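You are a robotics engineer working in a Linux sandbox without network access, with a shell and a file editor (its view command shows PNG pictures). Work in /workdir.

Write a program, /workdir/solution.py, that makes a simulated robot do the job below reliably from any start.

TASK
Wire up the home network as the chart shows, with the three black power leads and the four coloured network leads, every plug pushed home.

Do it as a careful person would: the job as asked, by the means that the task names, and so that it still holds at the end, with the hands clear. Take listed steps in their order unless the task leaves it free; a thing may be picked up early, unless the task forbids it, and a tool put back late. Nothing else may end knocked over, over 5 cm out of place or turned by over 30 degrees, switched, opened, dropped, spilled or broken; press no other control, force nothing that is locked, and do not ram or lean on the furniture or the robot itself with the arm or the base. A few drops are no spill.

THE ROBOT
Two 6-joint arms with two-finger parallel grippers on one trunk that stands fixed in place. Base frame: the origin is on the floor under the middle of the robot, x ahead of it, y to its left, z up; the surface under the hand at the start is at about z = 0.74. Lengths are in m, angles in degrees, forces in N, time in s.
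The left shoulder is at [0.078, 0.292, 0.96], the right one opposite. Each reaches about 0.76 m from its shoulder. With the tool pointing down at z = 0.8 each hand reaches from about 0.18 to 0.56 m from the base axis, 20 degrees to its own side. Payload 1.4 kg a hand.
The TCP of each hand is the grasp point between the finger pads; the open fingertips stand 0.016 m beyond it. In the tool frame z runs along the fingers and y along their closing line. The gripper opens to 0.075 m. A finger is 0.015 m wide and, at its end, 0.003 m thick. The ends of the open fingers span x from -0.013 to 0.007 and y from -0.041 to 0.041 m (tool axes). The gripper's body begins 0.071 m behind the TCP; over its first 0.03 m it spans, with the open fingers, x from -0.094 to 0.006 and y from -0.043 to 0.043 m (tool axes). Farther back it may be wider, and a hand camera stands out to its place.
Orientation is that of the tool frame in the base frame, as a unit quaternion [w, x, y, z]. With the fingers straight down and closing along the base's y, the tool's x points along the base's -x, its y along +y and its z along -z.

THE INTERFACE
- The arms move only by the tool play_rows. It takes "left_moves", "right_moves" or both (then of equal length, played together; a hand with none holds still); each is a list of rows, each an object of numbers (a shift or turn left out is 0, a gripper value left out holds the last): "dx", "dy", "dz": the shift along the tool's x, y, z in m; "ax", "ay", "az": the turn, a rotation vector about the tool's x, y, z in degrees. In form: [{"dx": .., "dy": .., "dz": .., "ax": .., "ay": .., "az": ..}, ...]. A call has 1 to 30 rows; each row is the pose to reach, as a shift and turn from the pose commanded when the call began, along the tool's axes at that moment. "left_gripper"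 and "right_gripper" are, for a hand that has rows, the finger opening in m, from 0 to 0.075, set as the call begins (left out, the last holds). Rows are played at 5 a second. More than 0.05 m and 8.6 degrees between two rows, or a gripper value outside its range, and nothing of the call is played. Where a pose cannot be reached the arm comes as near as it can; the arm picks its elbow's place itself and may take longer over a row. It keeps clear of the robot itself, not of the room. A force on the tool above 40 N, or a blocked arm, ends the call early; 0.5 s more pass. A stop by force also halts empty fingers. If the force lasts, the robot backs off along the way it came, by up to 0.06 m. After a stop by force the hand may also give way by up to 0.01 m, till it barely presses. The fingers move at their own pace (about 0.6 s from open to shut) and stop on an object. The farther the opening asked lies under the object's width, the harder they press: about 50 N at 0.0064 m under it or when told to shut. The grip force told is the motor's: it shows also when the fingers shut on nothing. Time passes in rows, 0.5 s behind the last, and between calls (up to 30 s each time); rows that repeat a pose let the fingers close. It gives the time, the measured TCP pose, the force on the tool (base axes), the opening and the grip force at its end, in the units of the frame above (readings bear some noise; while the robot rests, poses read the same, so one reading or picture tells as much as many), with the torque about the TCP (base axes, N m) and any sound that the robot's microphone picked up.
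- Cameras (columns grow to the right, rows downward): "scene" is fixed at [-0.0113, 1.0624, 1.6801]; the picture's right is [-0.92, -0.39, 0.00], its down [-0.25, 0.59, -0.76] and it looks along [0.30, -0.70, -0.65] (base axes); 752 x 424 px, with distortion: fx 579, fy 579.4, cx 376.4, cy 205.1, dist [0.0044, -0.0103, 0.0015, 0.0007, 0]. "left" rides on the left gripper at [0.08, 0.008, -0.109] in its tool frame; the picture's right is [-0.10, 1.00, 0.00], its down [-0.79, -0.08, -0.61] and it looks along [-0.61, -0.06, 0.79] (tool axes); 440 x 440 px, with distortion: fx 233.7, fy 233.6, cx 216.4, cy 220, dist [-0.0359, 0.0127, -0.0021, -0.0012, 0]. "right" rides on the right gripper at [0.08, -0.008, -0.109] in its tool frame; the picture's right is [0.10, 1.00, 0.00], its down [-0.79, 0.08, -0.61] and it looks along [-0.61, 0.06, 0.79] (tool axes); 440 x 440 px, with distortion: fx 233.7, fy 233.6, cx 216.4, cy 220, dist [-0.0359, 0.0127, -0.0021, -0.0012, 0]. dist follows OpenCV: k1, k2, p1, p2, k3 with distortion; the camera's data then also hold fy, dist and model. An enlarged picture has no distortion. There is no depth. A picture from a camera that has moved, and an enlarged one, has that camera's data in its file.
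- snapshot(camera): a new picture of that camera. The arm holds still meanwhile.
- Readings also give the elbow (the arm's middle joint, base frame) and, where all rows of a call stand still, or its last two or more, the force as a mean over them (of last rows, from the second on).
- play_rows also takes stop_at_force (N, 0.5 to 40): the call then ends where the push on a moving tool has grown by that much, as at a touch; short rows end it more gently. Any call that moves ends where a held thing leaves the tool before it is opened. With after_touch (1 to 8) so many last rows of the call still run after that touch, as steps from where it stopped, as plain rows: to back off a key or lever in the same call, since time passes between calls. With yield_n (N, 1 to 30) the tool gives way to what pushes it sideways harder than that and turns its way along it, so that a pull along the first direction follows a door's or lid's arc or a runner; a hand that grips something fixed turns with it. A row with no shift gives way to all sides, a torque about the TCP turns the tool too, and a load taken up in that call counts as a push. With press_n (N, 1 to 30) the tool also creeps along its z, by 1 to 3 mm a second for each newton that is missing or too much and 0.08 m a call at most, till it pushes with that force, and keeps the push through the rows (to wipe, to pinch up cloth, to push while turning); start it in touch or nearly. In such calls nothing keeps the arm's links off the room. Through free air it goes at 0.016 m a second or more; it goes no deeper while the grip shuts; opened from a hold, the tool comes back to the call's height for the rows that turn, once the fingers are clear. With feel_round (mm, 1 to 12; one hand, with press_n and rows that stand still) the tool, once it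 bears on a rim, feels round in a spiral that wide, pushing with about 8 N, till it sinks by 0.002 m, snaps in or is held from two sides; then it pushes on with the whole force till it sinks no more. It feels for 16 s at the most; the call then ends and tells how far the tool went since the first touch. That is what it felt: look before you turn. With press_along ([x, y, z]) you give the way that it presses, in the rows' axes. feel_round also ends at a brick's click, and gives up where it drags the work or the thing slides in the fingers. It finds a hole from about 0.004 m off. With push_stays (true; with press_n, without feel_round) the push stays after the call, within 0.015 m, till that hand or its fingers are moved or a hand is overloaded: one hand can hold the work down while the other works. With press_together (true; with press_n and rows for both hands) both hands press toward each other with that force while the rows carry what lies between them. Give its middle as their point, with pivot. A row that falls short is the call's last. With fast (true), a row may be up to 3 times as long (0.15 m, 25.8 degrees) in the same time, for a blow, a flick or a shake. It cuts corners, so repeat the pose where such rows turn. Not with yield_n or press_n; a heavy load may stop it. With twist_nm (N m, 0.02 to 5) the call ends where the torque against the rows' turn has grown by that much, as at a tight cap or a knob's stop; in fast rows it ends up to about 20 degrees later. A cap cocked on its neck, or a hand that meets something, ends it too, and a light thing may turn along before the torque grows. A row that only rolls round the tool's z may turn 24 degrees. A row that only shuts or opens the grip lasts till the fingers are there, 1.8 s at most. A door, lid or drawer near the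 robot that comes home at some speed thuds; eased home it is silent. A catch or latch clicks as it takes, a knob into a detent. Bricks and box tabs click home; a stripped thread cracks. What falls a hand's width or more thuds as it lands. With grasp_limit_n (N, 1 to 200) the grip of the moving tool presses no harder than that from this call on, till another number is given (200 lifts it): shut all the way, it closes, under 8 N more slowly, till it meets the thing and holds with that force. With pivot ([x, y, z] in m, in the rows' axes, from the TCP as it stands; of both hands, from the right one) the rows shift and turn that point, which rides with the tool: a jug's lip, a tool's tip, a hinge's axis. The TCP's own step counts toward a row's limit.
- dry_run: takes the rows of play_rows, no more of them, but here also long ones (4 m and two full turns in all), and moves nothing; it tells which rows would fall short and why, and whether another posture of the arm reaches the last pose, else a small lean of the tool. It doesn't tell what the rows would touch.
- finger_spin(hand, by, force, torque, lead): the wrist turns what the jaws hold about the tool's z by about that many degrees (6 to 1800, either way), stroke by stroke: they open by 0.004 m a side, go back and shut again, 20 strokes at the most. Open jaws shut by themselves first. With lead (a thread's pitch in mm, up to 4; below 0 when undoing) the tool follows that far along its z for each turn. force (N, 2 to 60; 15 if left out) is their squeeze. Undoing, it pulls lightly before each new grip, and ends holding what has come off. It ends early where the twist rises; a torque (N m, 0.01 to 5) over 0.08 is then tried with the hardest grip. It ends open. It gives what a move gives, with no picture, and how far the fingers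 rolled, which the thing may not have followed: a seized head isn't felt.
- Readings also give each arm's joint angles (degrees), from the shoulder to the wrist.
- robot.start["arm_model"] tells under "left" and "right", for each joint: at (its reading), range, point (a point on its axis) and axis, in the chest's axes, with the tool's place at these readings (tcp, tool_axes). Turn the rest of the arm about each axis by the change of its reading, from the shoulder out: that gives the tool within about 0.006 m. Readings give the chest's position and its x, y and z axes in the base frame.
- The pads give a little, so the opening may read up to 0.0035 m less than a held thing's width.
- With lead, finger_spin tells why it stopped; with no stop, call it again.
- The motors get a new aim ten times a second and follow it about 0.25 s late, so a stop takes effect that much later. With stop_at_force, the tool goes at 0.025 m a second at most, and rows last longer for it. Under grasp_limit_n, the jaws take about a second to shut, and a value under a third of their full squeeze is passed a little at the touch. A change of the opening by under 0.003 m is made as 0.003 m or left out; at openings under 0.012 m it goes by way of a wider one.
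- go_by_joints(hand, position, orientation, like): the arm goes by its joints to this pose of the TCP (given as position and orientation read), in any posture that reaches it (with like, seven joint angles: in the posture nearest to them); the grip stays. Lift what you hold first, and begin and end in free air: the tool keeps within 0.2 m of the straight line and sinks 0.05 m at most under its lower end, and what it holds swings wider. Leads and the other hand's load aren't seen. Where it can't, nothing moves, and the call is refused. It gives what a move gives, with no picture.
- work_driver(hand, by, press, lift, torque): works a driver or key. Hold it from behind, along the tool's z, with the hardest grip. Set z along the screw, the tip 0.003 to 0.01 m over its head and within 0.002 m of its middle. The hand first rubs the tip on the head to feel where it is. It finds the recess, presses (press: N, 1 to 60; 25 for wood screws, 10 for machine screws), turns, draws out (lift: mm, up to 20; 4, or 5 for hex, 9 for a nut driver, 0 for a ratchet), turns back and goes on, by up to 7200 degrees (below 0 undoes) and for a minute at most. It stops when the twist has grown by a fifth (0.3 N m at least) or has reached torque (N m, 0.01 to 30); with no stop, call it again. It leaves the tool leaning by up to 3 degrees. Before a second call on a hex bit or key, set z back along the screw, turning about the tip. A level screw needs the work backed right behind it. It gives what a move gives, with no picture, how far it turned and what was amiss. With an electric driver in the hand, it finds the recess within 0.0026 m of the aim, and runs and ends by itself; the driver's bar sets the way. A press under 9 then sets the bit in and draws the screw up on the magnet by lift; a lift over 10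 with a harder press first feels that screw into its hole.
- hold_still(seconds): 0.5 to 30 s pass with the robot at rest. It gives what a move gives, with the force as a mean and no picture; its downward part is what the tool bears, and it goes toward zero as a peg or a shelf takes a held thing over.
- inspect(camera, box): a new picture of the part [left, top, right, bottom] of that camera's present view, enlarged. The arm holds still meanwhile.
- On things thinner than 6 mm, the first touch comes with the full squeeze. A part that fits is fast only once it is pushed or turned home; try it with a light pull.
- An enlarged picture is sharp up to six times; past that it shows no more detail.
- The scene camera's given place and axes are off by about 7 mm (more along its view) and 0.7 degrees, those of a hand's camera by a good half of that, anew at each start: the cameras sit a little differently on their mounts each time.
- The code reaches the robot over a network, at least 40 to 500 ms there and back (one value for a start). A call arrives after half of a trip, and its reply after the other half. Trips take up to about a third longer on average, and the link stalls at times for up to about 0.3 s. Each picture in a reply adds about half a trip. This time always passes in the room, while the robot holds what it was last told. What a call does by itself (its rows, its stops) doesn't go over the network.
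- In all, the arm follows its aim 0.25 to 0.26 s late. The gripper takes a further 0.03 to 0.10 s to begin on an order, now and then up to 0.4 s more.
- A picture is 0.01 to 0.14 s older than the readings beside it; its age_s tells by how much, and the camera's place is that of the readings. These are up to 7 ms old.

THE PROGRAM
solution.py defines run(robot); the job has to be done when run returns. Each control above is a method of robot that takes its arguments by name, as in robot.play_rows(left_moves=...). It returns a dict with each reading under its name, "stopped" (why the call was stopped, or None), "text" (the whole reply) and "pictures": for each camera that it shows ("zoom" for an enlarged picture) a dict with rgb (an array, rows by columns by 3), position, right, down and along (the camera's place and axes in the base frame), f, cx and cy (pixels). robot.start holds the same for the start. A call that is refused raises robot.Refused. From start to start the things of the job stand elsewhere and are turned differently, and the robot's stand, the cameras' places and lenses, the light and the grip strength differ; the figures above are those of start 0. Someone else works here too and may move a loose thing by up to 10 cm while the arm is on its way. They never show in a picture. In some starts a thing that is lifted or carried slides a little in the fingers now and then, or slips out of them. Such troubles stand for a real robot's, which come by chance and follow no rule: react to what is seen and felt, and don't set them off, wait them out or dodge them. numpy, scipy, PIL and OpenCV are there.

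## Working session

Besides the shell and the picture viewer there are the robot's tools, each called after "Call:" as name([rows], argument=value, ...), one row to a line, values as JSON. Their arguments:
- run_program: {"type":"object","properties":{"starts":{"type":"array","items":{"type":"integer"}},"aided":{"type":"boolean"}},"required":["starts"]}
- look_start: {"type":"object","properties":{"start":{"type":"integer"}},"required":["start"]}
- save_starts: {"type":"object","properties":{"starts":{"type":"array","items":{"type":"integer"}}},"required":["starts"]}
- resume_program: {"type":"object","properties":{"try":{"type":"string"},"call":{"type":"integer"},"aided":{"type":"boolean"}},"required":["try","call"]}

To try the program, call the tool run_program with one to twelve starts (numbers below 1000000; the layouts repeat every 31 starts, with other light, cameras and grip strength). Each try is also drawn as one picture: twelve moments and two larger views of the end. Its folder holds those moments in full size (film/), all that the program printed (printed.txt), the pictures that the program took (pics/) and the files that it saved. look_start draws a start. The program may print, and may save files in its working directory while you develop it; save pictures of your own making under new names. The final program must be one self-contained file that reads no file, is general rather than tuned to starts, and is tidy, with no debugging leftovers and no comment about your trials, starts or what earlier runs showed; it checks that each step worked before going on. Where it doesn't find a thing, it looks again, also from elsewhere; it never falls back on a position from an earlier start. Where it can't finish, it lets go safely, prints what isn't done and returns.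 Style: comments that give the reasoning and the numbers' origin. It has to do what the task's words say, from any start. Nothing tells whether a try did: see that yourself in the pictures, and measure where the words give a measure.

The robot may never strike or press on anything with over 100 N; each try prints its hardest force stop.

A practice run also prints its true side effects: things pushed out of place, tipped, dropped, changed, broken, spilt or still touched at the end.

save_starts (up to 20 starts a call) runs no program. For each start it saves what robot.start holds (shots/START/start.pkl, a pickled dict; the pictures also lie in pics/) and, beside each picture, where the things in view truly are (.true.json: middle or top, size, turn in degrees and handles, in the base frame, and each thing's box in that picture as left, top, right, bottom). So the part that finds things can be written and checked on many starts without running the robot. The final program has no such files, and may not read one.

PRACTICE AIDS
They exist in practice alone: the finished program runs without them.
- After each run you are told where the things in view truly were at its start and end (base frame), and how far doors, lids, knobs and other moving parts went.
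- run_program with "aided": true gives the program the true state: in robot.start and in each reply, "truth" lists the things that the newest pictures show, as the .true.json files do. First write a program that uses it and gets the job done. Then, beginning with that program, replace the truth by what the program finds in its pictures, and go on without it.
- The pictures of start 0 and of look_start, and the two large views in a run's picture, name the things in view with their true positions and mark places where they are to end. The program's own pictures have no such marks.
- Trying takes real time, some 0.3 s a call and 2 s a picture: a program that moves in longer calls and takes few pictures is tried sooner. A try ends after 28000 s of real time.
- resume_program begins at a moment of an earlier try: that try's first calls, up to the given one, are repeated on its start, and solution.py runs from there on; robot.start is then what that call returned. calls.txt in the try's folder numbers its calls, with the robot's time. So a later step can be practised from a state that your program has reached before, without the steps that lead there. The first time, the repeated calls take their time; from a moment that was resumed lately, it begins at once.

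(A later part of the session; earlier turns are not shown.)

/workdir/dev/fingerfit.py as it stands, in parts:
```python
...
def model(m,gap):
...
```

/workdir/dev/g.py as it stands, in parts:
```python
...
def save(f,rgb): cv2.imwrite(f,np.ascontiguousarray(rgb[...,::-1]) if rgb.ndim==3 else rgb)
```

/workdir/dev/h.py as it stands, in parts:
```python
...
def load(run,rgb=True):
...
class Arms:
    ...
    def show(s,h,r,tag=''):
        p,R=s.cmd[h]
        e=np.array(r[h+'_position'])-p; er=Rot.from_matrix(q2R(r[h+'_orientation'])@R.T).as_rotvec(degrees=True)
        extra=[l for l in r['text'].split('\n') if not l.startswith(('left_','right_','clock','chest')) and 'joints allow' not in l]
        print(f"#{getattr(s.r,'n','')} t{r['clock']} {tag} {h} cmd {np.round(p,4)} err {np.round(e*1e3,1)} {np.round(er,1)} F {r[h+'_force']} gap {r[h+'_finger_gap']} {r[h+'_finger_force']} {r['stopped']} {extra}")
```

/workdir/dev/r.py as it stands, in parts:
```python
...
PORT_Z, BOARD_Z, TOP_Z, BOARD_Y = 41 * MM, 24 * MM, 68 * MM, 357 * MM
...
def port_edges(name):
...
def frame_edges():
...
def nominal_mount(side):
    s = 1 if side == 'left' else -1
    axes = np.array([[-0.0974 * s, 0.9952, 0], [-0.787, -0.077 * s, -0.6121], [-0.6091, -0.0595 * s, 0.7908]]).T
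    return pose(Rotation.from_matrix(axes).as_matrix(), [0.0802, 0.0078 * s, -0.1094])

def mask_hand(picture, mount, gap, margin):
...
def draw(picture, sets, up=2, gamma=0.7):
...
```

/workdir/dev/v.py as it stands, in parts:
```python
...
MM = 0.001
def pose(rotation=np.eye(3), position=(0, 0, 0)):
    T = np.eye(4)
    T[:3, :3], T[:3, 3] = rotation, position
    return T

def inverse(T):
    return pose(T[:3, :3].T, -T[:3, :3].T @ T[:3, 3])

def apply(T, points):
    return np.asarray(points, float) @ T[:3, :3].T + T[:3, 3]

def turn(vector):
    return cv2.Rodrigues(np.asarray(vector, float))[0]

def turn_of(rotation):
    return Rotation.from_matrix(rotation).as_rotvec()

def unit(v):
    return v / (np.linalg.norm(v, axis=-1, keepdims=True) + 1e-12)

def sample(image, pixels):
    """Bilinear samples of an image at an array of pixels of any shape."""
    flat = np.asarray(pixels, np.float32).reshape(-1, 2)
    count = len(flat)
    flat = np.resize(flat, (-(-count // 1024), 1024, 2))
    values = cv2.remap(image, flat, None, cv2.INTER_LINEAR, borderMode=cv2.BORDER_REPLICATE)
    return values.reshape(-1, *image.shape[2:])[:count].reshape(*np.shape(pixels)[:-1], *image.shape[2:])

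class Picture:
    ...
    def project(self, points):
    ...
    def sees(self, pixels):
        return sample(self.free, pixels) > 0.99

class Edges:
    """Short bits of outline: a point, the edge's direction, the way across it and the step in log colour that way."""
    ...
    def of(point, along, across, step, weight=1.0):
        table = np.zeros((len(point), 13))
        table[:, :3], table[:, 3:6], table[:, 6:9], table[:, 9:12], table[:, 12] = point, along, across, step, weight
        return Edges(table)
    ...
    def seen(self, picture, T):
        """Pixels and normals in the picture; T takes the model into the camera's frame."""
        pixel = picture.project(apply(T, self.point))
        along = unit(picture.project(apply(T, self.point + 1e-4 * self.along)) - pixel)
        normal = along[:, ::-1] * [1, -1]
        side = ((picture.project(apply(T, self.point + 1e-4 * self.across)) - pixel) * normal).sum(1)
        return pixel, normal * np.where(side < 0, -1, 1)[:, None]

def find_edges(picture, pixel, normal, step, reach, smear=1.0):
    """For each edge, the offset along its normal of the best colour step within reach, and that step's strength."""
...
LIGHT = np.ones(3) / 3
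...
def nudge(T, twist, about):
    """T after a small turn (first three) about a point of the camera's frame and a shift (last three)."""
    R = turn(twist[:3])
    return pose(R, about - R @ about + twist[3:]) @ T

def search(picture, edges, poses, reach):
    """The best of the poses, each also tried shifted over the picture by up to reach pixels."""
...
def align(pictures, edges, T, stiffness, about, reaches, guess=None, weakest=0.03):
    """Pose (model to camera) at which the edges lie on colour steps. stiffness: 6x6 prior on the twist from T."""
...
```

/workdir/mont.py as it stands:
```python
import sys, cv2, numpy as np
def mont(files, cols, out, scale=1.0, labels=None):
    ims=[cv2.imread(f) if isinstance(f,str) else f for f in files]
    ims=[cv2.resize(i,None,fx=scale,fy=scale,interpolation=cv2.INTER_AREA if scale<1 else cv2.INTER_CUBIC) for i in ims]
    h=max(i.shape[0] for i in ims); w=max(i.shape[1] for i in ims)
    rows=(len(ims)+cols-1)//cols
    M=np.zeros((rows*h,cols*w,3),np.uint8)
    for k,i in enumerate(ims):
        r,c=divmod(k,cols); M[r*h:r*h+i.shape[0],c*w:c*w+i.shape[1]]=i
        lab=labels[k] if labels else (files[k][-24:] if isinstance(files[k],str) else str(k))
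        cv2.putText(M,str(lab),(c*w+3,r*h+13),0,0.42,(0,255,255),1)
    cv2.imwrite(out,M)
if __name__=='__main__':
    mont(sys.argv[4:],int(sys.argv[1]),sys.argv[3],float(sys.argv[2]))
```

View /workdir/tmp/c.png

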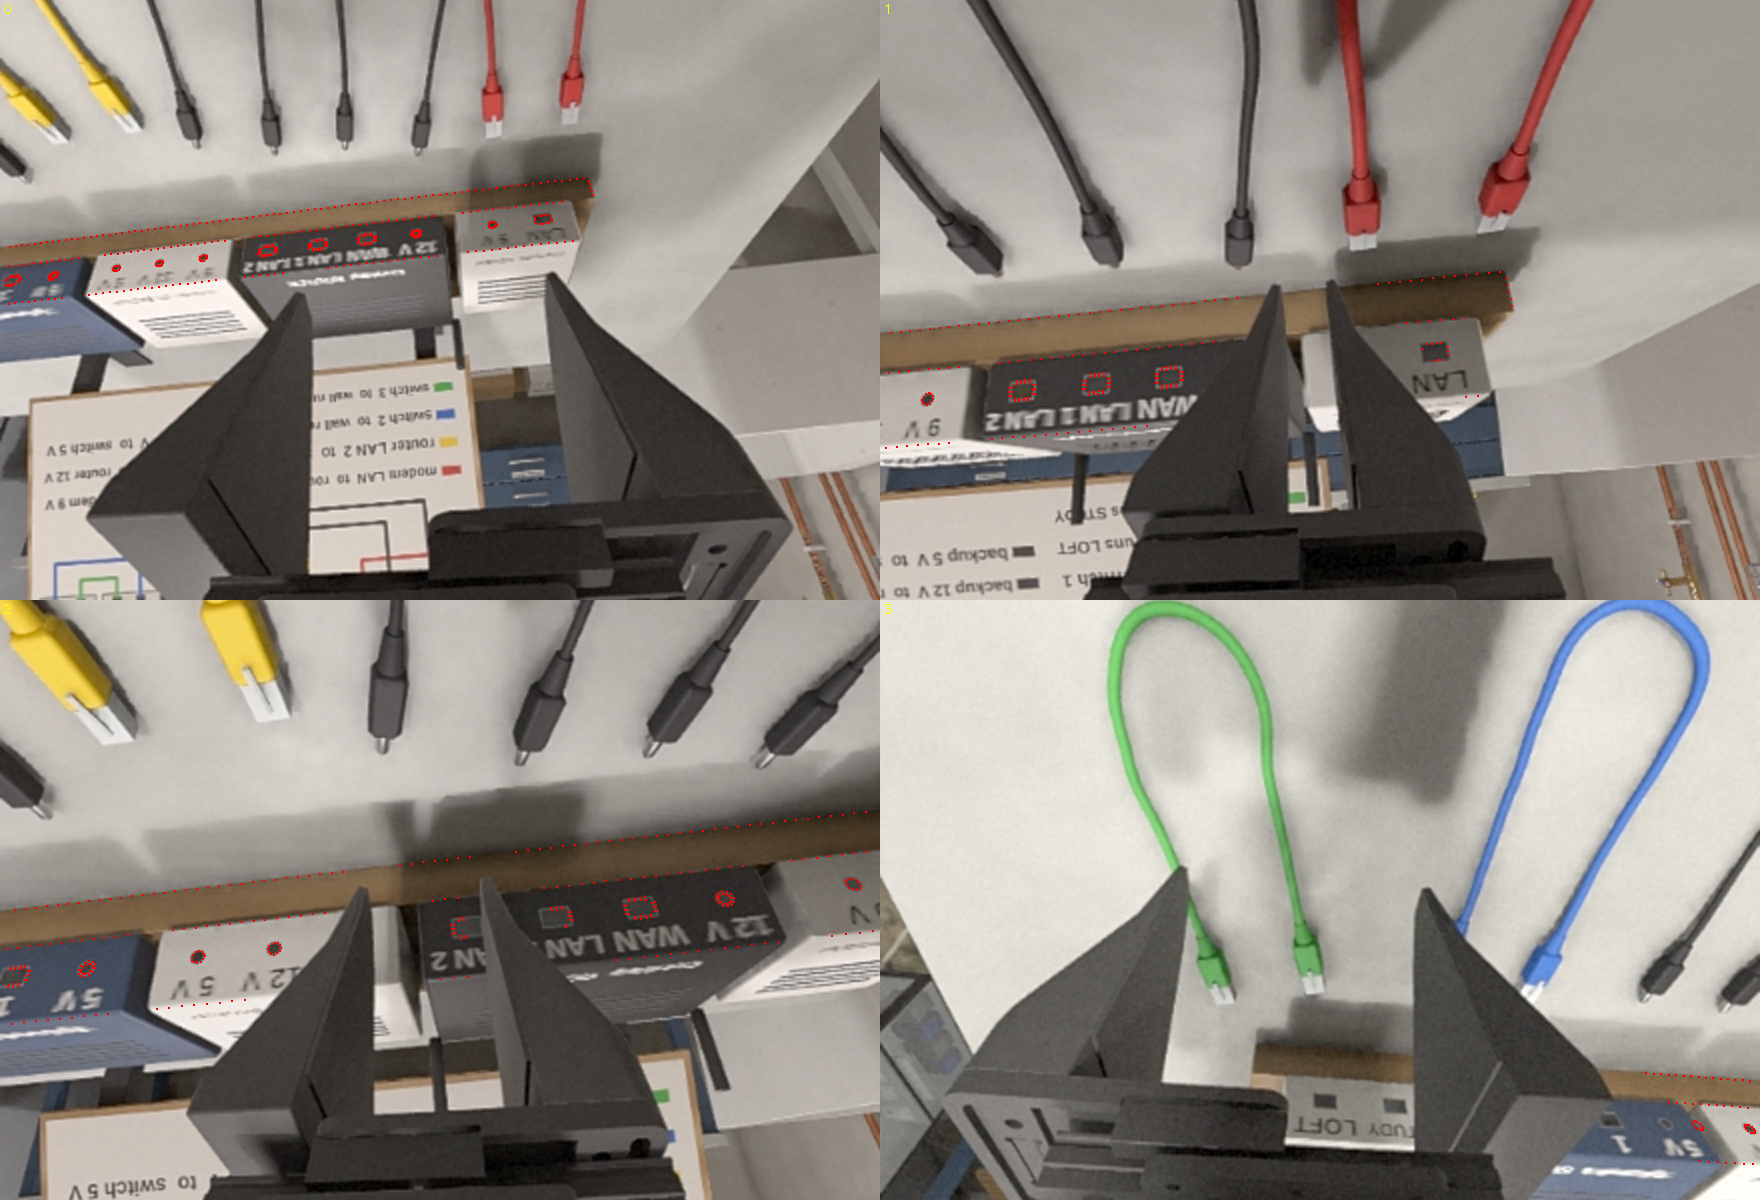

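```bash
cd /workdir; cat >> dev/r.py <<'E'

JOINTS = [0, 1, 3, 4, 5, 6]
class Chain:
    def __init__(self, model, chest):
        self.at = np.radians(model["at"])[JOINTS]
        self.range = np.radians(model["range"])[JOINTS]
        self.points = np.array(model["point"])[JOINTS] + chest
        self.axes = unit(np.array(model["axis"])[JOINTS])
        self.tool = pose(Rotation.from_matrix(np.array(model["tool_axes"]).T).as_matrix(), np.array(model["tcp"]) + chest)
    def forward(self, q):
        T, points, axes = np.eye(4), [], []
        for point, axis, angle in zip(self.points, self.axes, q - self.at):
            points.append(apply(T, point)); axes.append(T[:3, :3] @ axis)
            R = turn(axis * angle)
            T = T @ pose(R, point - R @ point)
        return T @ self.tool, np.array(points), np.array(axes)
E
cat > dev/t3.py <<'E'
import sys; sys.path[:0]=['/workdir/dev','/workdir']
from h import *; from r import *; import g
from scipy.optimize import least_squares
np.set_printoptions(suppress=True,linewidth=170)
out=pickle.load(open('tmp/cal.pkl','rb'))
def grav(P,A,T):
    # crude masses: upper arm, forearm, wrist, hand
    ms=[(1,0.8,(P[1]+P[2])/2),(2,0.9,(P[2]+P[3])/2),(3,0.5,P[4]),(4,0.4,P[5]),(5,0.7,apply(T,[-0.04,0,-0.1]))]
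    return np.array([sum(m*np.cross(c-P[j],[0,0,-9.8])@A[j] for k,m,c in ms if k>=j) for j in range(6)])
for run,(D,am,chest) in out.items():
  for mode in (0,1):
    D=[d for d in D if d['hits']>60 and d['frac']>0.62]
    ch={h:Chain(am[h],np.array(chest)) for h in am}
    for d in D:
        d['qr']=np.radians(d['q'])[JOINTS]; T,P,A=ch[d['h']].forward(d['qr']); d['fk']=T; d['tau']=grav(P,A,T)
        d['about']=apply(d['T'],[0,np.clip(inverse(d['T'])[1,3],-0.3,0.3),PORT_Z])
        C=np.linalg.inv(d['info']/0.5**2+np.eye(6)*1e-3)+np.diag([0.001**2]*3+[0.0003**2]*3); d['L']=np.linalg.cholesky(np.linalg.inv(C)).T
    def errs(x):
        E=[]
        for d in D:
            a=x[4:22] if d['h']=='left' else x[22:40]
            q=d['qr']+a[:6]+a[12:]*d['tau']*mode
            cam=ch[d['h']].forward(q)[0]@inverse(d['fk'])@d['rep']@pose(turn(a[6:9]),a[9:12])
            Tp=inverse(cam)@pose(turn([0,0,x[3]]),x[:3]); M=d['T']@inverse(Tp)
            E.append(np.r_[turn_of(M[:3,:3]),apply(M,d['about'])-d['about']])
        return np.array(E)
    sg=np.r_[[0.02,0.02,0.02,0.04,0.04,0.04],[0.005]*3,[0.003]*3,[0.003,0.003,0.003,0.02,0.03,0.03]]
    def res(x): return np.r_[np.concatenate([d['L']@e for d,e in zip(D,errs(x))]),x[4:22]/sg,x[22:]/sg,(x[2]-0.74)/0.001]
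    x=np.r_[0.5,0,0.74,0,np.zeros(36)]; x=least_squares(res,x,x_scale=0.01).x; x=least_squares(res,x,x_scale=0.01,loss='soft_l1').x
    E=errs(x)
    print(run,mode,len(D),np.round(x[:4],4),'chi',np.round(np.sqrt(np.mean(res(x)**2)),2),'rms deg',np.round(np.degrees(E[:,:3]).std(0),2),np.round(np.degrees(E[:,:3]).mean(0),2),'mm',np.round(E[:,3:].std(0)*1e3,2))
    for a in(x[4:22],x[22:]): print('   off',np.round(np.degrees(a[:6]),2),'mount',np.round(np.degrees(a[6:9]),2),np.round(a[9:12]*1e3,1),'comp',np.round(np.degrees(a[12:]),2))
    if mode and run[-1]=='7': print(np.round(np.c_[np.degrees(E[:,:3]),E[:,3:]*1e3,[np.degrees(d['qr']) for d in D]],1)[:24])
E
time python3 dev/t3.py
```

```text
006_start5 0 46 [ 0.4946 -0.0214  0.7391 -0.0007] chi 2.02 rms deg [1.38 0.3  0.23] [0.47 0.04 0.02] mm [0.87 0.41 0.97]
   off [ 0.63  0.92 -0.13  1.3   2.13  0.46] mount [-0.16 -0.25 -0.31] [ 2.7  3.1 -0.4] comp [ 0. -0.  0.  0.  0.  0.]
   off [ 0.23  0.82 -0.07  0.94  1.01 -0.32] mount [-0.09  0.14  0.03] [ 3.3  3.5 -6.4] comp [0. 0. 0. 0. 0. 0.]
006_start5 1 46 [ 0.4938 -0.0208  0.741   0.0016] chi 1.96 rms deg [1.33 0.31 0.24] [0.42 0.04 0.03] mm [0.86 0.38 1.03]
   off [ 0.49  0.83 -0.39  1.69  2.47  0.45] mount [-0.06 -0.5  -0.49] [ 1.9  4.5 -2.7] comp [ 0.    0.    0.08 -0.57 -0.13  0.02]
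   off [ 0.37  0.14  0.09  1.15  1.17 -0.29] mount [-0.04  0.24  0.07] [ 3.3  3.8 -6.1] comp [-0.    0.03 -0.   -0.03  0.33  0.01]
006_start7 0 44 [0.5451 0.1267 0.7412 0.0012] chi 3.04 rms deg [1.39 0.29 0.34] [ 0.41  0.01 -0.03] mm [1.13 1.51 1.06]
   off [-0.55  0.95 -0.58  1.89 -1.57  0.28] mount [-0.26 -0.24 -0.21] [ 1.4 -0.3 -8.5] comp [-0. -0.  0.  0.  0. -0.]
   off [ 0.08  1.48 -1.44  2.17  0.04 -3.48] mount [-0.    0.41  0.22] [ 0.7 -1.7 -5.4] comp [0. 0. 0. 0. 0. 0.]
006_start7 1 44 [0.5449 0.1272 0.741  0.0018] chi 2.98 rms deg [1.37 0.29 0.33] [ 0.45  0.01 -0.03] mm [1.08 1.49 1.02]
   off [-0.54  0.41 -0.54  2.1  -1.38  0.33] mount [-0.48 -0.34 -0.3 ] [ 1.7 -0.7 -6.8] comp [-0.    0.03  0.04  0.04  1.66 -0.  ]
   off [ 0.1   2.04 -1.46  2.2  -0.01 -3.46] mount [-0.03  0.46  0.25] [ 0.5 -0.7 -6.1] comp [ 0.   -0.02 -0.04 -0.   -0.41  0.04]
[[ -1.2   0.2   0.1   1.6  -0.1  -0.1  22.   -9.  116.2  49.7  98.7  19.8]
 [ -1.9   0.2   0.    0.3   0.6  -1.4 -22.3  37.5  88.1  35.6  84.4 -16.5]
 [ -1.3   0.5   0.2   1.4  -0.4  -4.7 -21.5  35.5  97.3  29.7  80.6 -27.5]
 [ -0.4   0.4   0.1  -0.2   0.2  -0.6 -17.6  35.1  96.4  29.3  85.4 -12.8]
 [ -1.1   0.5   0.1   1.   -0.6  -3.  -14.9  36.7  96.5  27.8  84.4 -16. ]
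 [  1.8   0.1  -0.1  -0.4   0.5  -1.  -14.2  23.5 121.8   0.8  82.9 -11.5]
 [  3.7  -0.   -0.3  -0.1   0.4  -0.2 -11.6  22.8 126.4  -3.3  83.4  -9.8]
 [  0.1  -0.    0.1   0.2  -0.2   0.7  -6.5  29.3 106.9  23.5  92.6   7.8]
 [ -0.3  -0.3  -0.   -0.4  -0.2   0.6  -4.   29.6 106.9  18.9  88.6  -3.2]
 [  0.7  -0.   -0.1  -0.7   0.4  -0.3  -1.9  15.3 126.2   4.1  88.   -3.1]
 [  0.2   0.1   0.    0.   -0.1   0.    1.9  24.6 115.3   4.5  90.9   1.1]
 [  1.3  -0.   -0.1   0.1  -0.   -0.    4.6  32.5 109.1  12.9  91.8   4.1]
 [  2.2  -0.4  -0.9   0.2   0.2   0.2   5.8  16.5 129.2   0.6  83.2 -10.1]
 [  1.6  -0.   -0.5  -0.   -0.3   0.2   9.   28.3 116.3   0.2  86.6  -4.4]
 [  0.3  -0.1  -0.1   0.2   0.4   0.3  13.1  24.8 115.2   5.1  92.8   4.3]
 [ -0.9   0.3   0.2  -0.1  -0.3   0.1  16.   31.2 102.   22.1  96.2  14.2]
 [  1.3  -0.1  -0.   -0.2  -0.3  -0.1  18.4  35.4 104.7   6.6 100.1  15.1]
 [ -1.1   0.1   0.1  -0.3   0.6   0.1  21.   34.2  98.7  13.9 101.7  17. ]
 [  4.5  -0.2  -0.    0.3   0.8   0.1  27.5  32.1 113.9   3.7 107.4  26.3]
 [  0.1   0.2  -0.1   2.    0.1   0.6  26.6  34.7  97.6  15.3 105.2  22.4]
 [  0.2   0.   -0.    0.9  -0.1   0.1  29.5  35.3  97.5  15.7 106.2  24.5]
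 [  0.1  -0.1  -0.   -0.5  -0.4  -0.   32.   39.3  89.7  32.5  99.2  25.7]
 [  2.7  -0.2   0.4  -0.7  -0.1  -0.6  35.5  45.5  87.2  22.8 115.1  43. ]
 [ -1.7  -0.5  -0.3  -0.1   0.1  -2.3  22.9  -9.4 115.9  50.4  99.3  20.9]]
real	0m14.061s
user	0m17.897s
sys	0m0.104s
```

```bash
cd /workdir; cat > dev/t4.py <<'E'
import sys; sys.path[:0]=['/workdir/dev','/workdir']
from h import *; from r import *; import g, r as RR
from scipy.optimize import least_squares
from scipy.sparse import lil_matrix
np.set_printoptions(suppress=True,linewidth=170)
out=pickle.load(open('tmp/cal.pkl','rb'))
names=list(PORTS); parts=[port_edges(n) for n in names]; F=frame_edges()
E0=sum(parts,Edges())+F
grp=np.concatenate([np.full(len(p),i) for i,p in enumerate(parts)]+[np.zeros(len(F),int)])
fp=F.point; n0=len(E0)-len(F)
dv=np.array([next((i for i,(l,r_,_) in enumerate(DEVICES.values()) if r_<y*1e3<l),0) for y in fp[:,1]])
grp[n0:]=np.where(fp[:,2]<1e-4,15,np.where(abs(fp[:,1])>0.356,np.where(fp[:,1]>0,16,17),np.where(fp[:,2]<0.03,18+dv,23+dv)))
NP=28*3
def model(m):
    E=Edges(E0.table.copy()); E.point[:]+=m.reshape(-1,3)[grp]*MM; return E
mos=[]
for run,(D,am,chest) in out.items():
    D=[d for d in D if d['hits']>60 and d['frac']>0.62]; n=len(D)
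    for d in D:
        d['p']=Picture(d['pic']); mask_hand(d['p'],nominal_mount(d['h']),d['last'][d['h']+'_finger_gap'],0.007)
        d['about']=apply(d['T'],[0,np.clip(inverse(d['T'])[1,3],-0.3,0.3),PORT_Z])
    def mk(x): return [nudge(d['T'],x[NP+6*i:NP+6*i+6]*1e-3,d['about']) for i,d in enumerate(D)]
    x=np.zeros(NP+6*n); w=np.full((28,3),0.1); w[:15,0]=3; w[:15,2]=1; w[[2,9],1]=50
    for reach in(4,3,2,1.5):
        E=model(x[:NP]); obs=[]
        for d,T in zip(D,mk(x)):
            px,nn=E.seen(d['p'],T); off,st=find_edges(d['p'],px,nn,E.step,reach); ok=np.flatnonzero((st>0.05)&d['p'].sees(px))
            obs.append((ok,px[ok]+nn[ok]*off[ok,None],nn[ok]))
        def res(x):
            E=model(x[:NP]); T=mk(x)
            return np.concatenate([np.r_[((D[i]['p'].project(apply(T[i],E.point[ok]))-q)*nn).sum(1),x[NP+6*i:NP+6*i+6]*0.005] for i,(ok,q,nn) in enumerate(obs)]+[x[:NP]*w.ravel()])
        S=lil_matrix((len(res(x)),len(x))); k=0
        for i,(ok,_,_) in enumerate(obs):
            for c in range(3): S[np.arange(k,k+len(ok)),3*grp[ok]+c]=1
            S[k:k+len(ok)+6,NP+6*i:NP+6*i+6]=1; k+=len(ok)+6
        S[np.arange(k,k+NP),np.arange(NP)]=1
        x=least_squares(res,x,jac_sparsity=S,loss='soft_l1',f_scale=0.3,max_nfev=25,x_scale='jac').x
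    print(run,np.median(abs(res(x)))); m=x[:NP].reshape(-1,3)
    print('port x',np.round(m[:15,0],1),'\nport y',np.round(m[:15,1],1),'\nport z',np.round(m[:15,2],1),'\nboard',np.round(m[15:18],1).tolist(),'\nbottom',np.round(m[18:23,::2],1).tolist(),'\ntop',np.round(m[23:,::2],1).tolist())
    # top view mosaic on Z=68
    u,v=np.meshgrid(np.arange(1850),np.arange(400)); G=np.stack([140-v*0.4,370-u*0.4,68+0*u],-1)*MM; acc=[]
    for d,T in zip(D,mk(x)):
        if inverse(T)[2,3]<0.2: continue
        px=d['p'].project(apply(T,G)); im=sample(d['p'].log,px); im[~d['p'].sees(px)]=np.nan; acc.append(im)
    import warnings; warnings.simplefilter('ignore')
    M=np.nan_to_num(np.nanmean(acc,0),nan=3); M=np.clip((M-3)/2.6*255,0,255).astype(np.uint8)
    for y in range(0,400,50): M[y,::6]=(0,255,0); cv2.putText(M,f'{140-y*0.4:.0f}',(0,y),0,0.33,(255,255,0))
    mos.append(M)
g.save('tmp/c.png',np.vstack(mos))
E
time python3 dev/t4.py
```

```text
006_start5 0.24139753367592107
port x [-0.   0.   0.4  0.2  0.1  0.  -0.1 -0.   0.  -0.  -0.  -0.1 -0.1 -0.1 -0. ] 
port y [-0.5 -0.2 -0.   0.  -0.  -0.1  0.   0.1  0.   0.  -0.   0.   0.   0.2  0.4] 
port z [ 0.1  0.1 -0.1 -0.1  0.   0.1  0.   0.1  0.   0.   0.   0.  -0.  -0.  -0. ] 
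board [[8.1, -0.1, -5.0], [5.6, 2.2, 0.3], [5.1, -0.5, 0.2]] 
bottom [[3.1, -2.0], [6.4, -3.5], [3.4, -2.4], [4.3, -2.3], [3.5, -2.4]] 
top [[1.6, -1.7], [0.0, -0.8], [0.5, -1.6], [1.5, -1.9], [-0.5, -1.6]]
006_start7 0.23096714557655407
port x [-0.1  0.   0.1  0.1  0.1  0.1 -0.1 -0.  -0.   0.1  0.  -0.  -0.1 -0.1 -0.2] 
port y [-0.3 -0.1 -0.   0.   0.1  0.1  0.1  0.1  0.   0.   0.   0.1  0.2  0.6  1.2] 
port z [ 0.1  0.   0.   0.   0.   0.   0.1  0.1  0.1 -0.1 -0.  -0.  -0.  -0.1 -0. ] 
board [[6.5, 0.1, -3.9], [5.6, 2.6, -0.0], [4.9, 0.9, 0.1]] 
bottom [[3.2, -1.9], [5.3, -3.0], [3.9, -2.5], [4.5, -2.5], [2.7, -1.9]] 
top [[2.5, -2.0], [-0.8, -0.6], [1.7, -1.9], [1.6, -1.9], [1.5, -2.2]]
real	0m12.315s
user	0m22.125s
sys	0m0.431s
```

View /workdir/tmp/c.png

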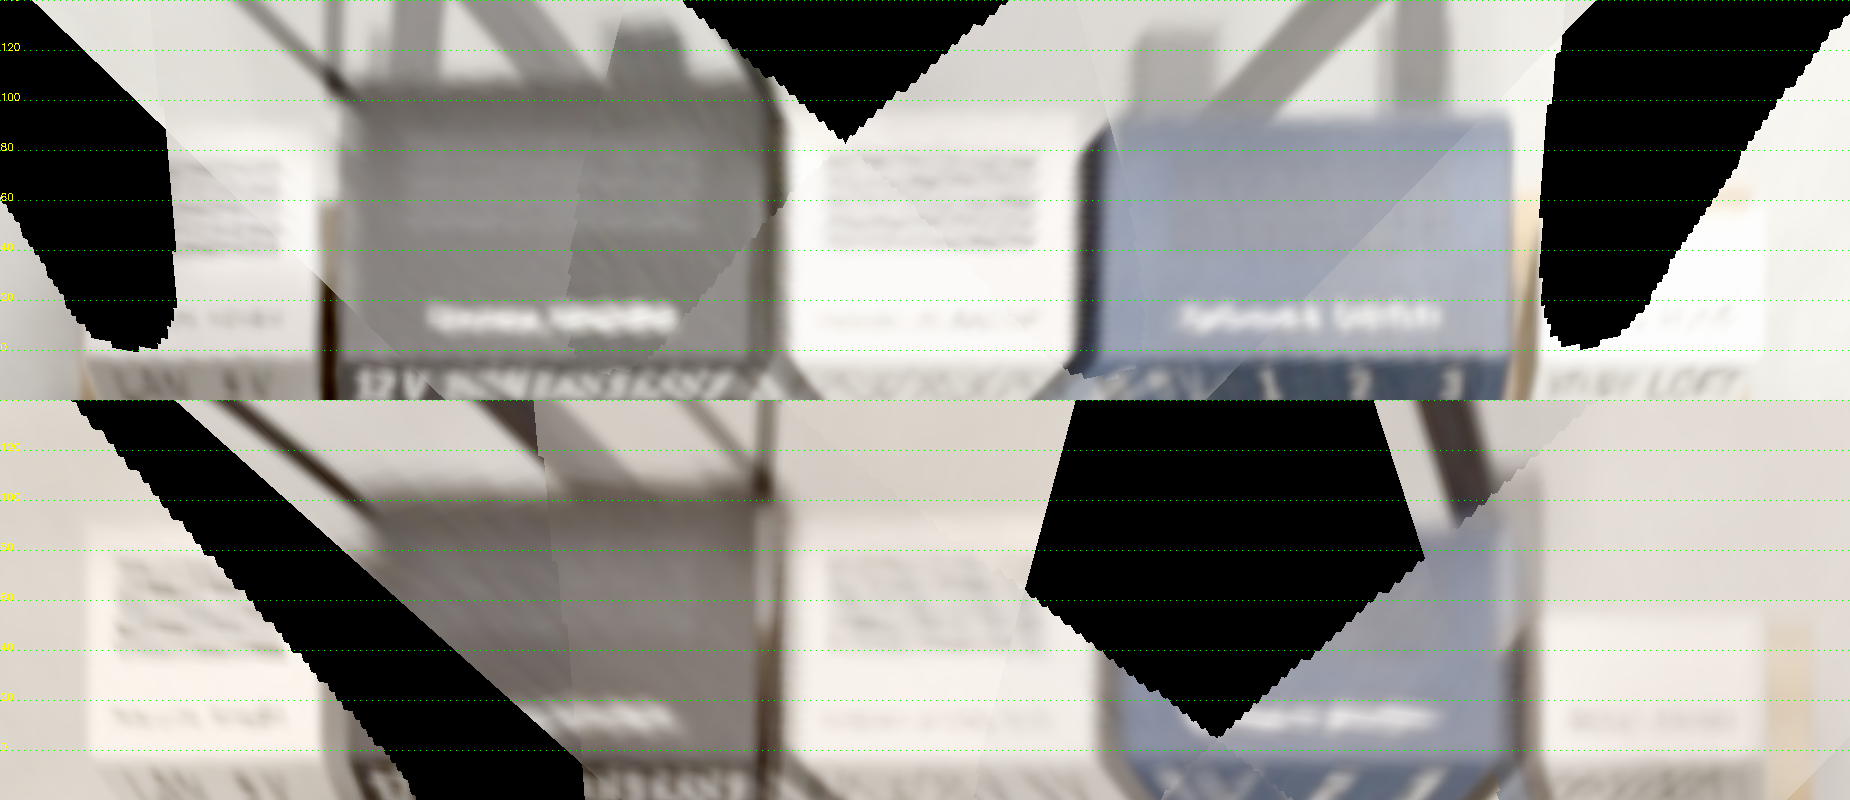

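```bash
cd /workdir; cat > dev/p.py <<'E'
from r import *

HUES = {"red": np.array([1, -0.5, -0.5]), "yellow": np.array([0.5, 0.5, -1]), "green": np.array([-0.6, 1, -0.4]),
        "blue": np.array([-0.9, -0.1, 1]), "black": -LIGHT}

def block(x0, x1, half_y, half_z, bevel=0):
    half, middle = np.array([(x1 - x0) / 2, half_y, half_z]), np.array([(x0 + x1) / 2, 0, 0])
    signs = np.array([(a, b, c) for a in (-1, 1) for b in (-1, 1) for c in (-1, 1)])
    return MM * np.vstack([middle + signs * (half - bevel * (1 - axis)) for axis in np.eye(3)])

def cone(x0, x1, r0, r1):
    a = np.arange(16) * np.pi / 8
    return MM * np.vstack([np.c_[np.full(16, x), r * np.cos(a), r * np.sin(a)] for x, r in ((x0, r0), (x1, r1))])

NET0 = np.array([24, 7, 6, 1.5, 14, 4.3, 3.2, 13, 5.85, 4.0])
PWR0 = np.array([24, 6, 6, 1.8, 14, 3.7, 2.6, 10, 2.75, 2.75])
def plug_parts(colour, m=None):
    if m is None: m = PWR0 if colour == "black" else NET0
    nose = cone(0, m[7], m[8], m[8]) if colour == "black" else block(0, m[7], m[8], m[9])
    return [cone(-m[0] - m[4], -m[0], m[6], m[5]), block(-m[0], 0, m[1], m[2], m[3]), nose]

def inside(polygon, pixels, margin=0.0):
    """Whether pixels lie in a convex polygon (in the order that cv2.convexHull gives), by more than margin."""
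    run = unit(np.roll(polygon, -1, 0) - polygon)
    offset = pixels[:, None] - polygon
    return ((run[:, 0] * offset[..., 1] - run[:, 1] * offset[..., 0]) > margin).all(1)

def outline(parts, picture, T, spacing):
    """For each convex part: samples of its silhouette (vertex indices, fraction), and its polygon."""
    result = []
    for part in parts:
        pixels = picture.project(apply(T, part))
        hull = cv2.convexHull(pixels.astype(np.float32), returnPoints=False).ravel()
        a, b = hull, np.roll(hull, -1)
        ends = np.cumsum(np.linalg.norm(pixels[b] - pixels[a], axis=1))
        at = np.arange(spacing / 2, ends[-1], spacing)
        k = np.searchsorted(ends, at)
        starts = np.r_[0, ends[:-1]]
        result.append((a[k], b[k], ((at - starts[k]) / (ends[k] - starts[k]))[:, None], pixels[hull]))
    return result

def plug_edges(colour, picture, T, spacing=2.5, m=None, keep=None):
    parts = plug_parts(colour, m)
    lines = outline(parts, picture, T, spacing)
    edges = Edges()
    from_front = inverse(T)[0, 3] > 0
    for i, (part, (a, b, f, _)) in enumerate(zip(parts, lines)):
        point = part[a] + f * (part[b] - part[a])
        pixel = picture.project(apply(T, point))
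        if i < 2:
            ok = ~inside(lines[1 - i][3], pixel, -0.7)
            if from_front: ok &= ~inside(lines[2][3], pixel, -0.7)
            if i == 0: ok &= part[a, 0] != part[b, 0]
            step, weight = HUES[colour], 1
        else:
            ok = ~inside(lines[1][3], pixel, -1.5)
            step, weight = (-LIGHT if colour == "black" else LIGHT), 0.3
        edges += Edges.of(point[ok], unit(part[b] - part[a])[ok], (part.mean(0) - point)[ok], step, weight)
        if keep is not None: keep.append((i, a[ok], b[ok], f[ok]))
    return edges
E
cat > dev/t5.py <<'E'
import sys; sys.path[:0]=['/workdir/dev','/workdir']
from h import *; from p import *; import g
from mont import mont
np.set_printoptions(suppress=True,linewidth=170)
L=load('runs/005_start5')
Z={r['pictures']['zoom']['file'][:3]:Picture(r['pictures']['zoom']) for n,k,r in L if n=='inspect'}
def tp(c,x,y,yaw): return pose(turn([0,0,np.radians(yaw+90)]),[x,y,0.746])@pose(position=[0.007 if c=='black' else 0.0055,0,0])
ims=[]
for f,c,T in(('049','red',tp('red',.43,.256,-87)),('049','black',tp('black',.443,.203,-104)),('046','red',tp('red',.43,.256,-87)),('046','red',tp('red',.426,.309,-86))):
    p=Z[f]; T=inverse(p.reported)@T; about=T[:3,3]
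    E=plug_edges(c,p,T,5); E=E[E.weight==1]
    Tb,px,ins=search(p,E,[nudge(T,np.r_[0,0,r,about*k],about) for r in np.arange(-2,3)*.04 for k in(-.1,-.05,0,.05,.1)],100)
    sh=(px-E.seen(p,Tb)[0]).mean(0)/p.focal*Tb[2,3]; Tb=nudge(Tb,np.r_[0,0,0,sh,0],about)
    for it in range(4):
        E=plug_edges(c,p,Tb,4); Tb,hits,frac,_=align([p],E,Tb,np.diag([1/0.05**2]*3+[1/0.005**2]*3),Tb[:3,3],[8,5,4])
    print(frac)
    im=draw(p,[(plug_edges(c,p,Tb,3),Tb,(0,255,0))],3,0.5); cx,cy=(p.project(apply(Tb,[-0.01,0,0]))*3).astype(int)
    w=470 if f=='049' else 250
    im=np.pad(im,((500,500),(500,500),(0,0)))[cy+500-250:cy+500+250,cx+500-w:cx+500+w]; ims.append(im[...,::-1])
mont(ims,2,'tmp/c.png')
E
python3 dev/t5.py
```

```text
0.7835500639792684
0.533496848479644
0.905077720600399
0.9128959276018099
```

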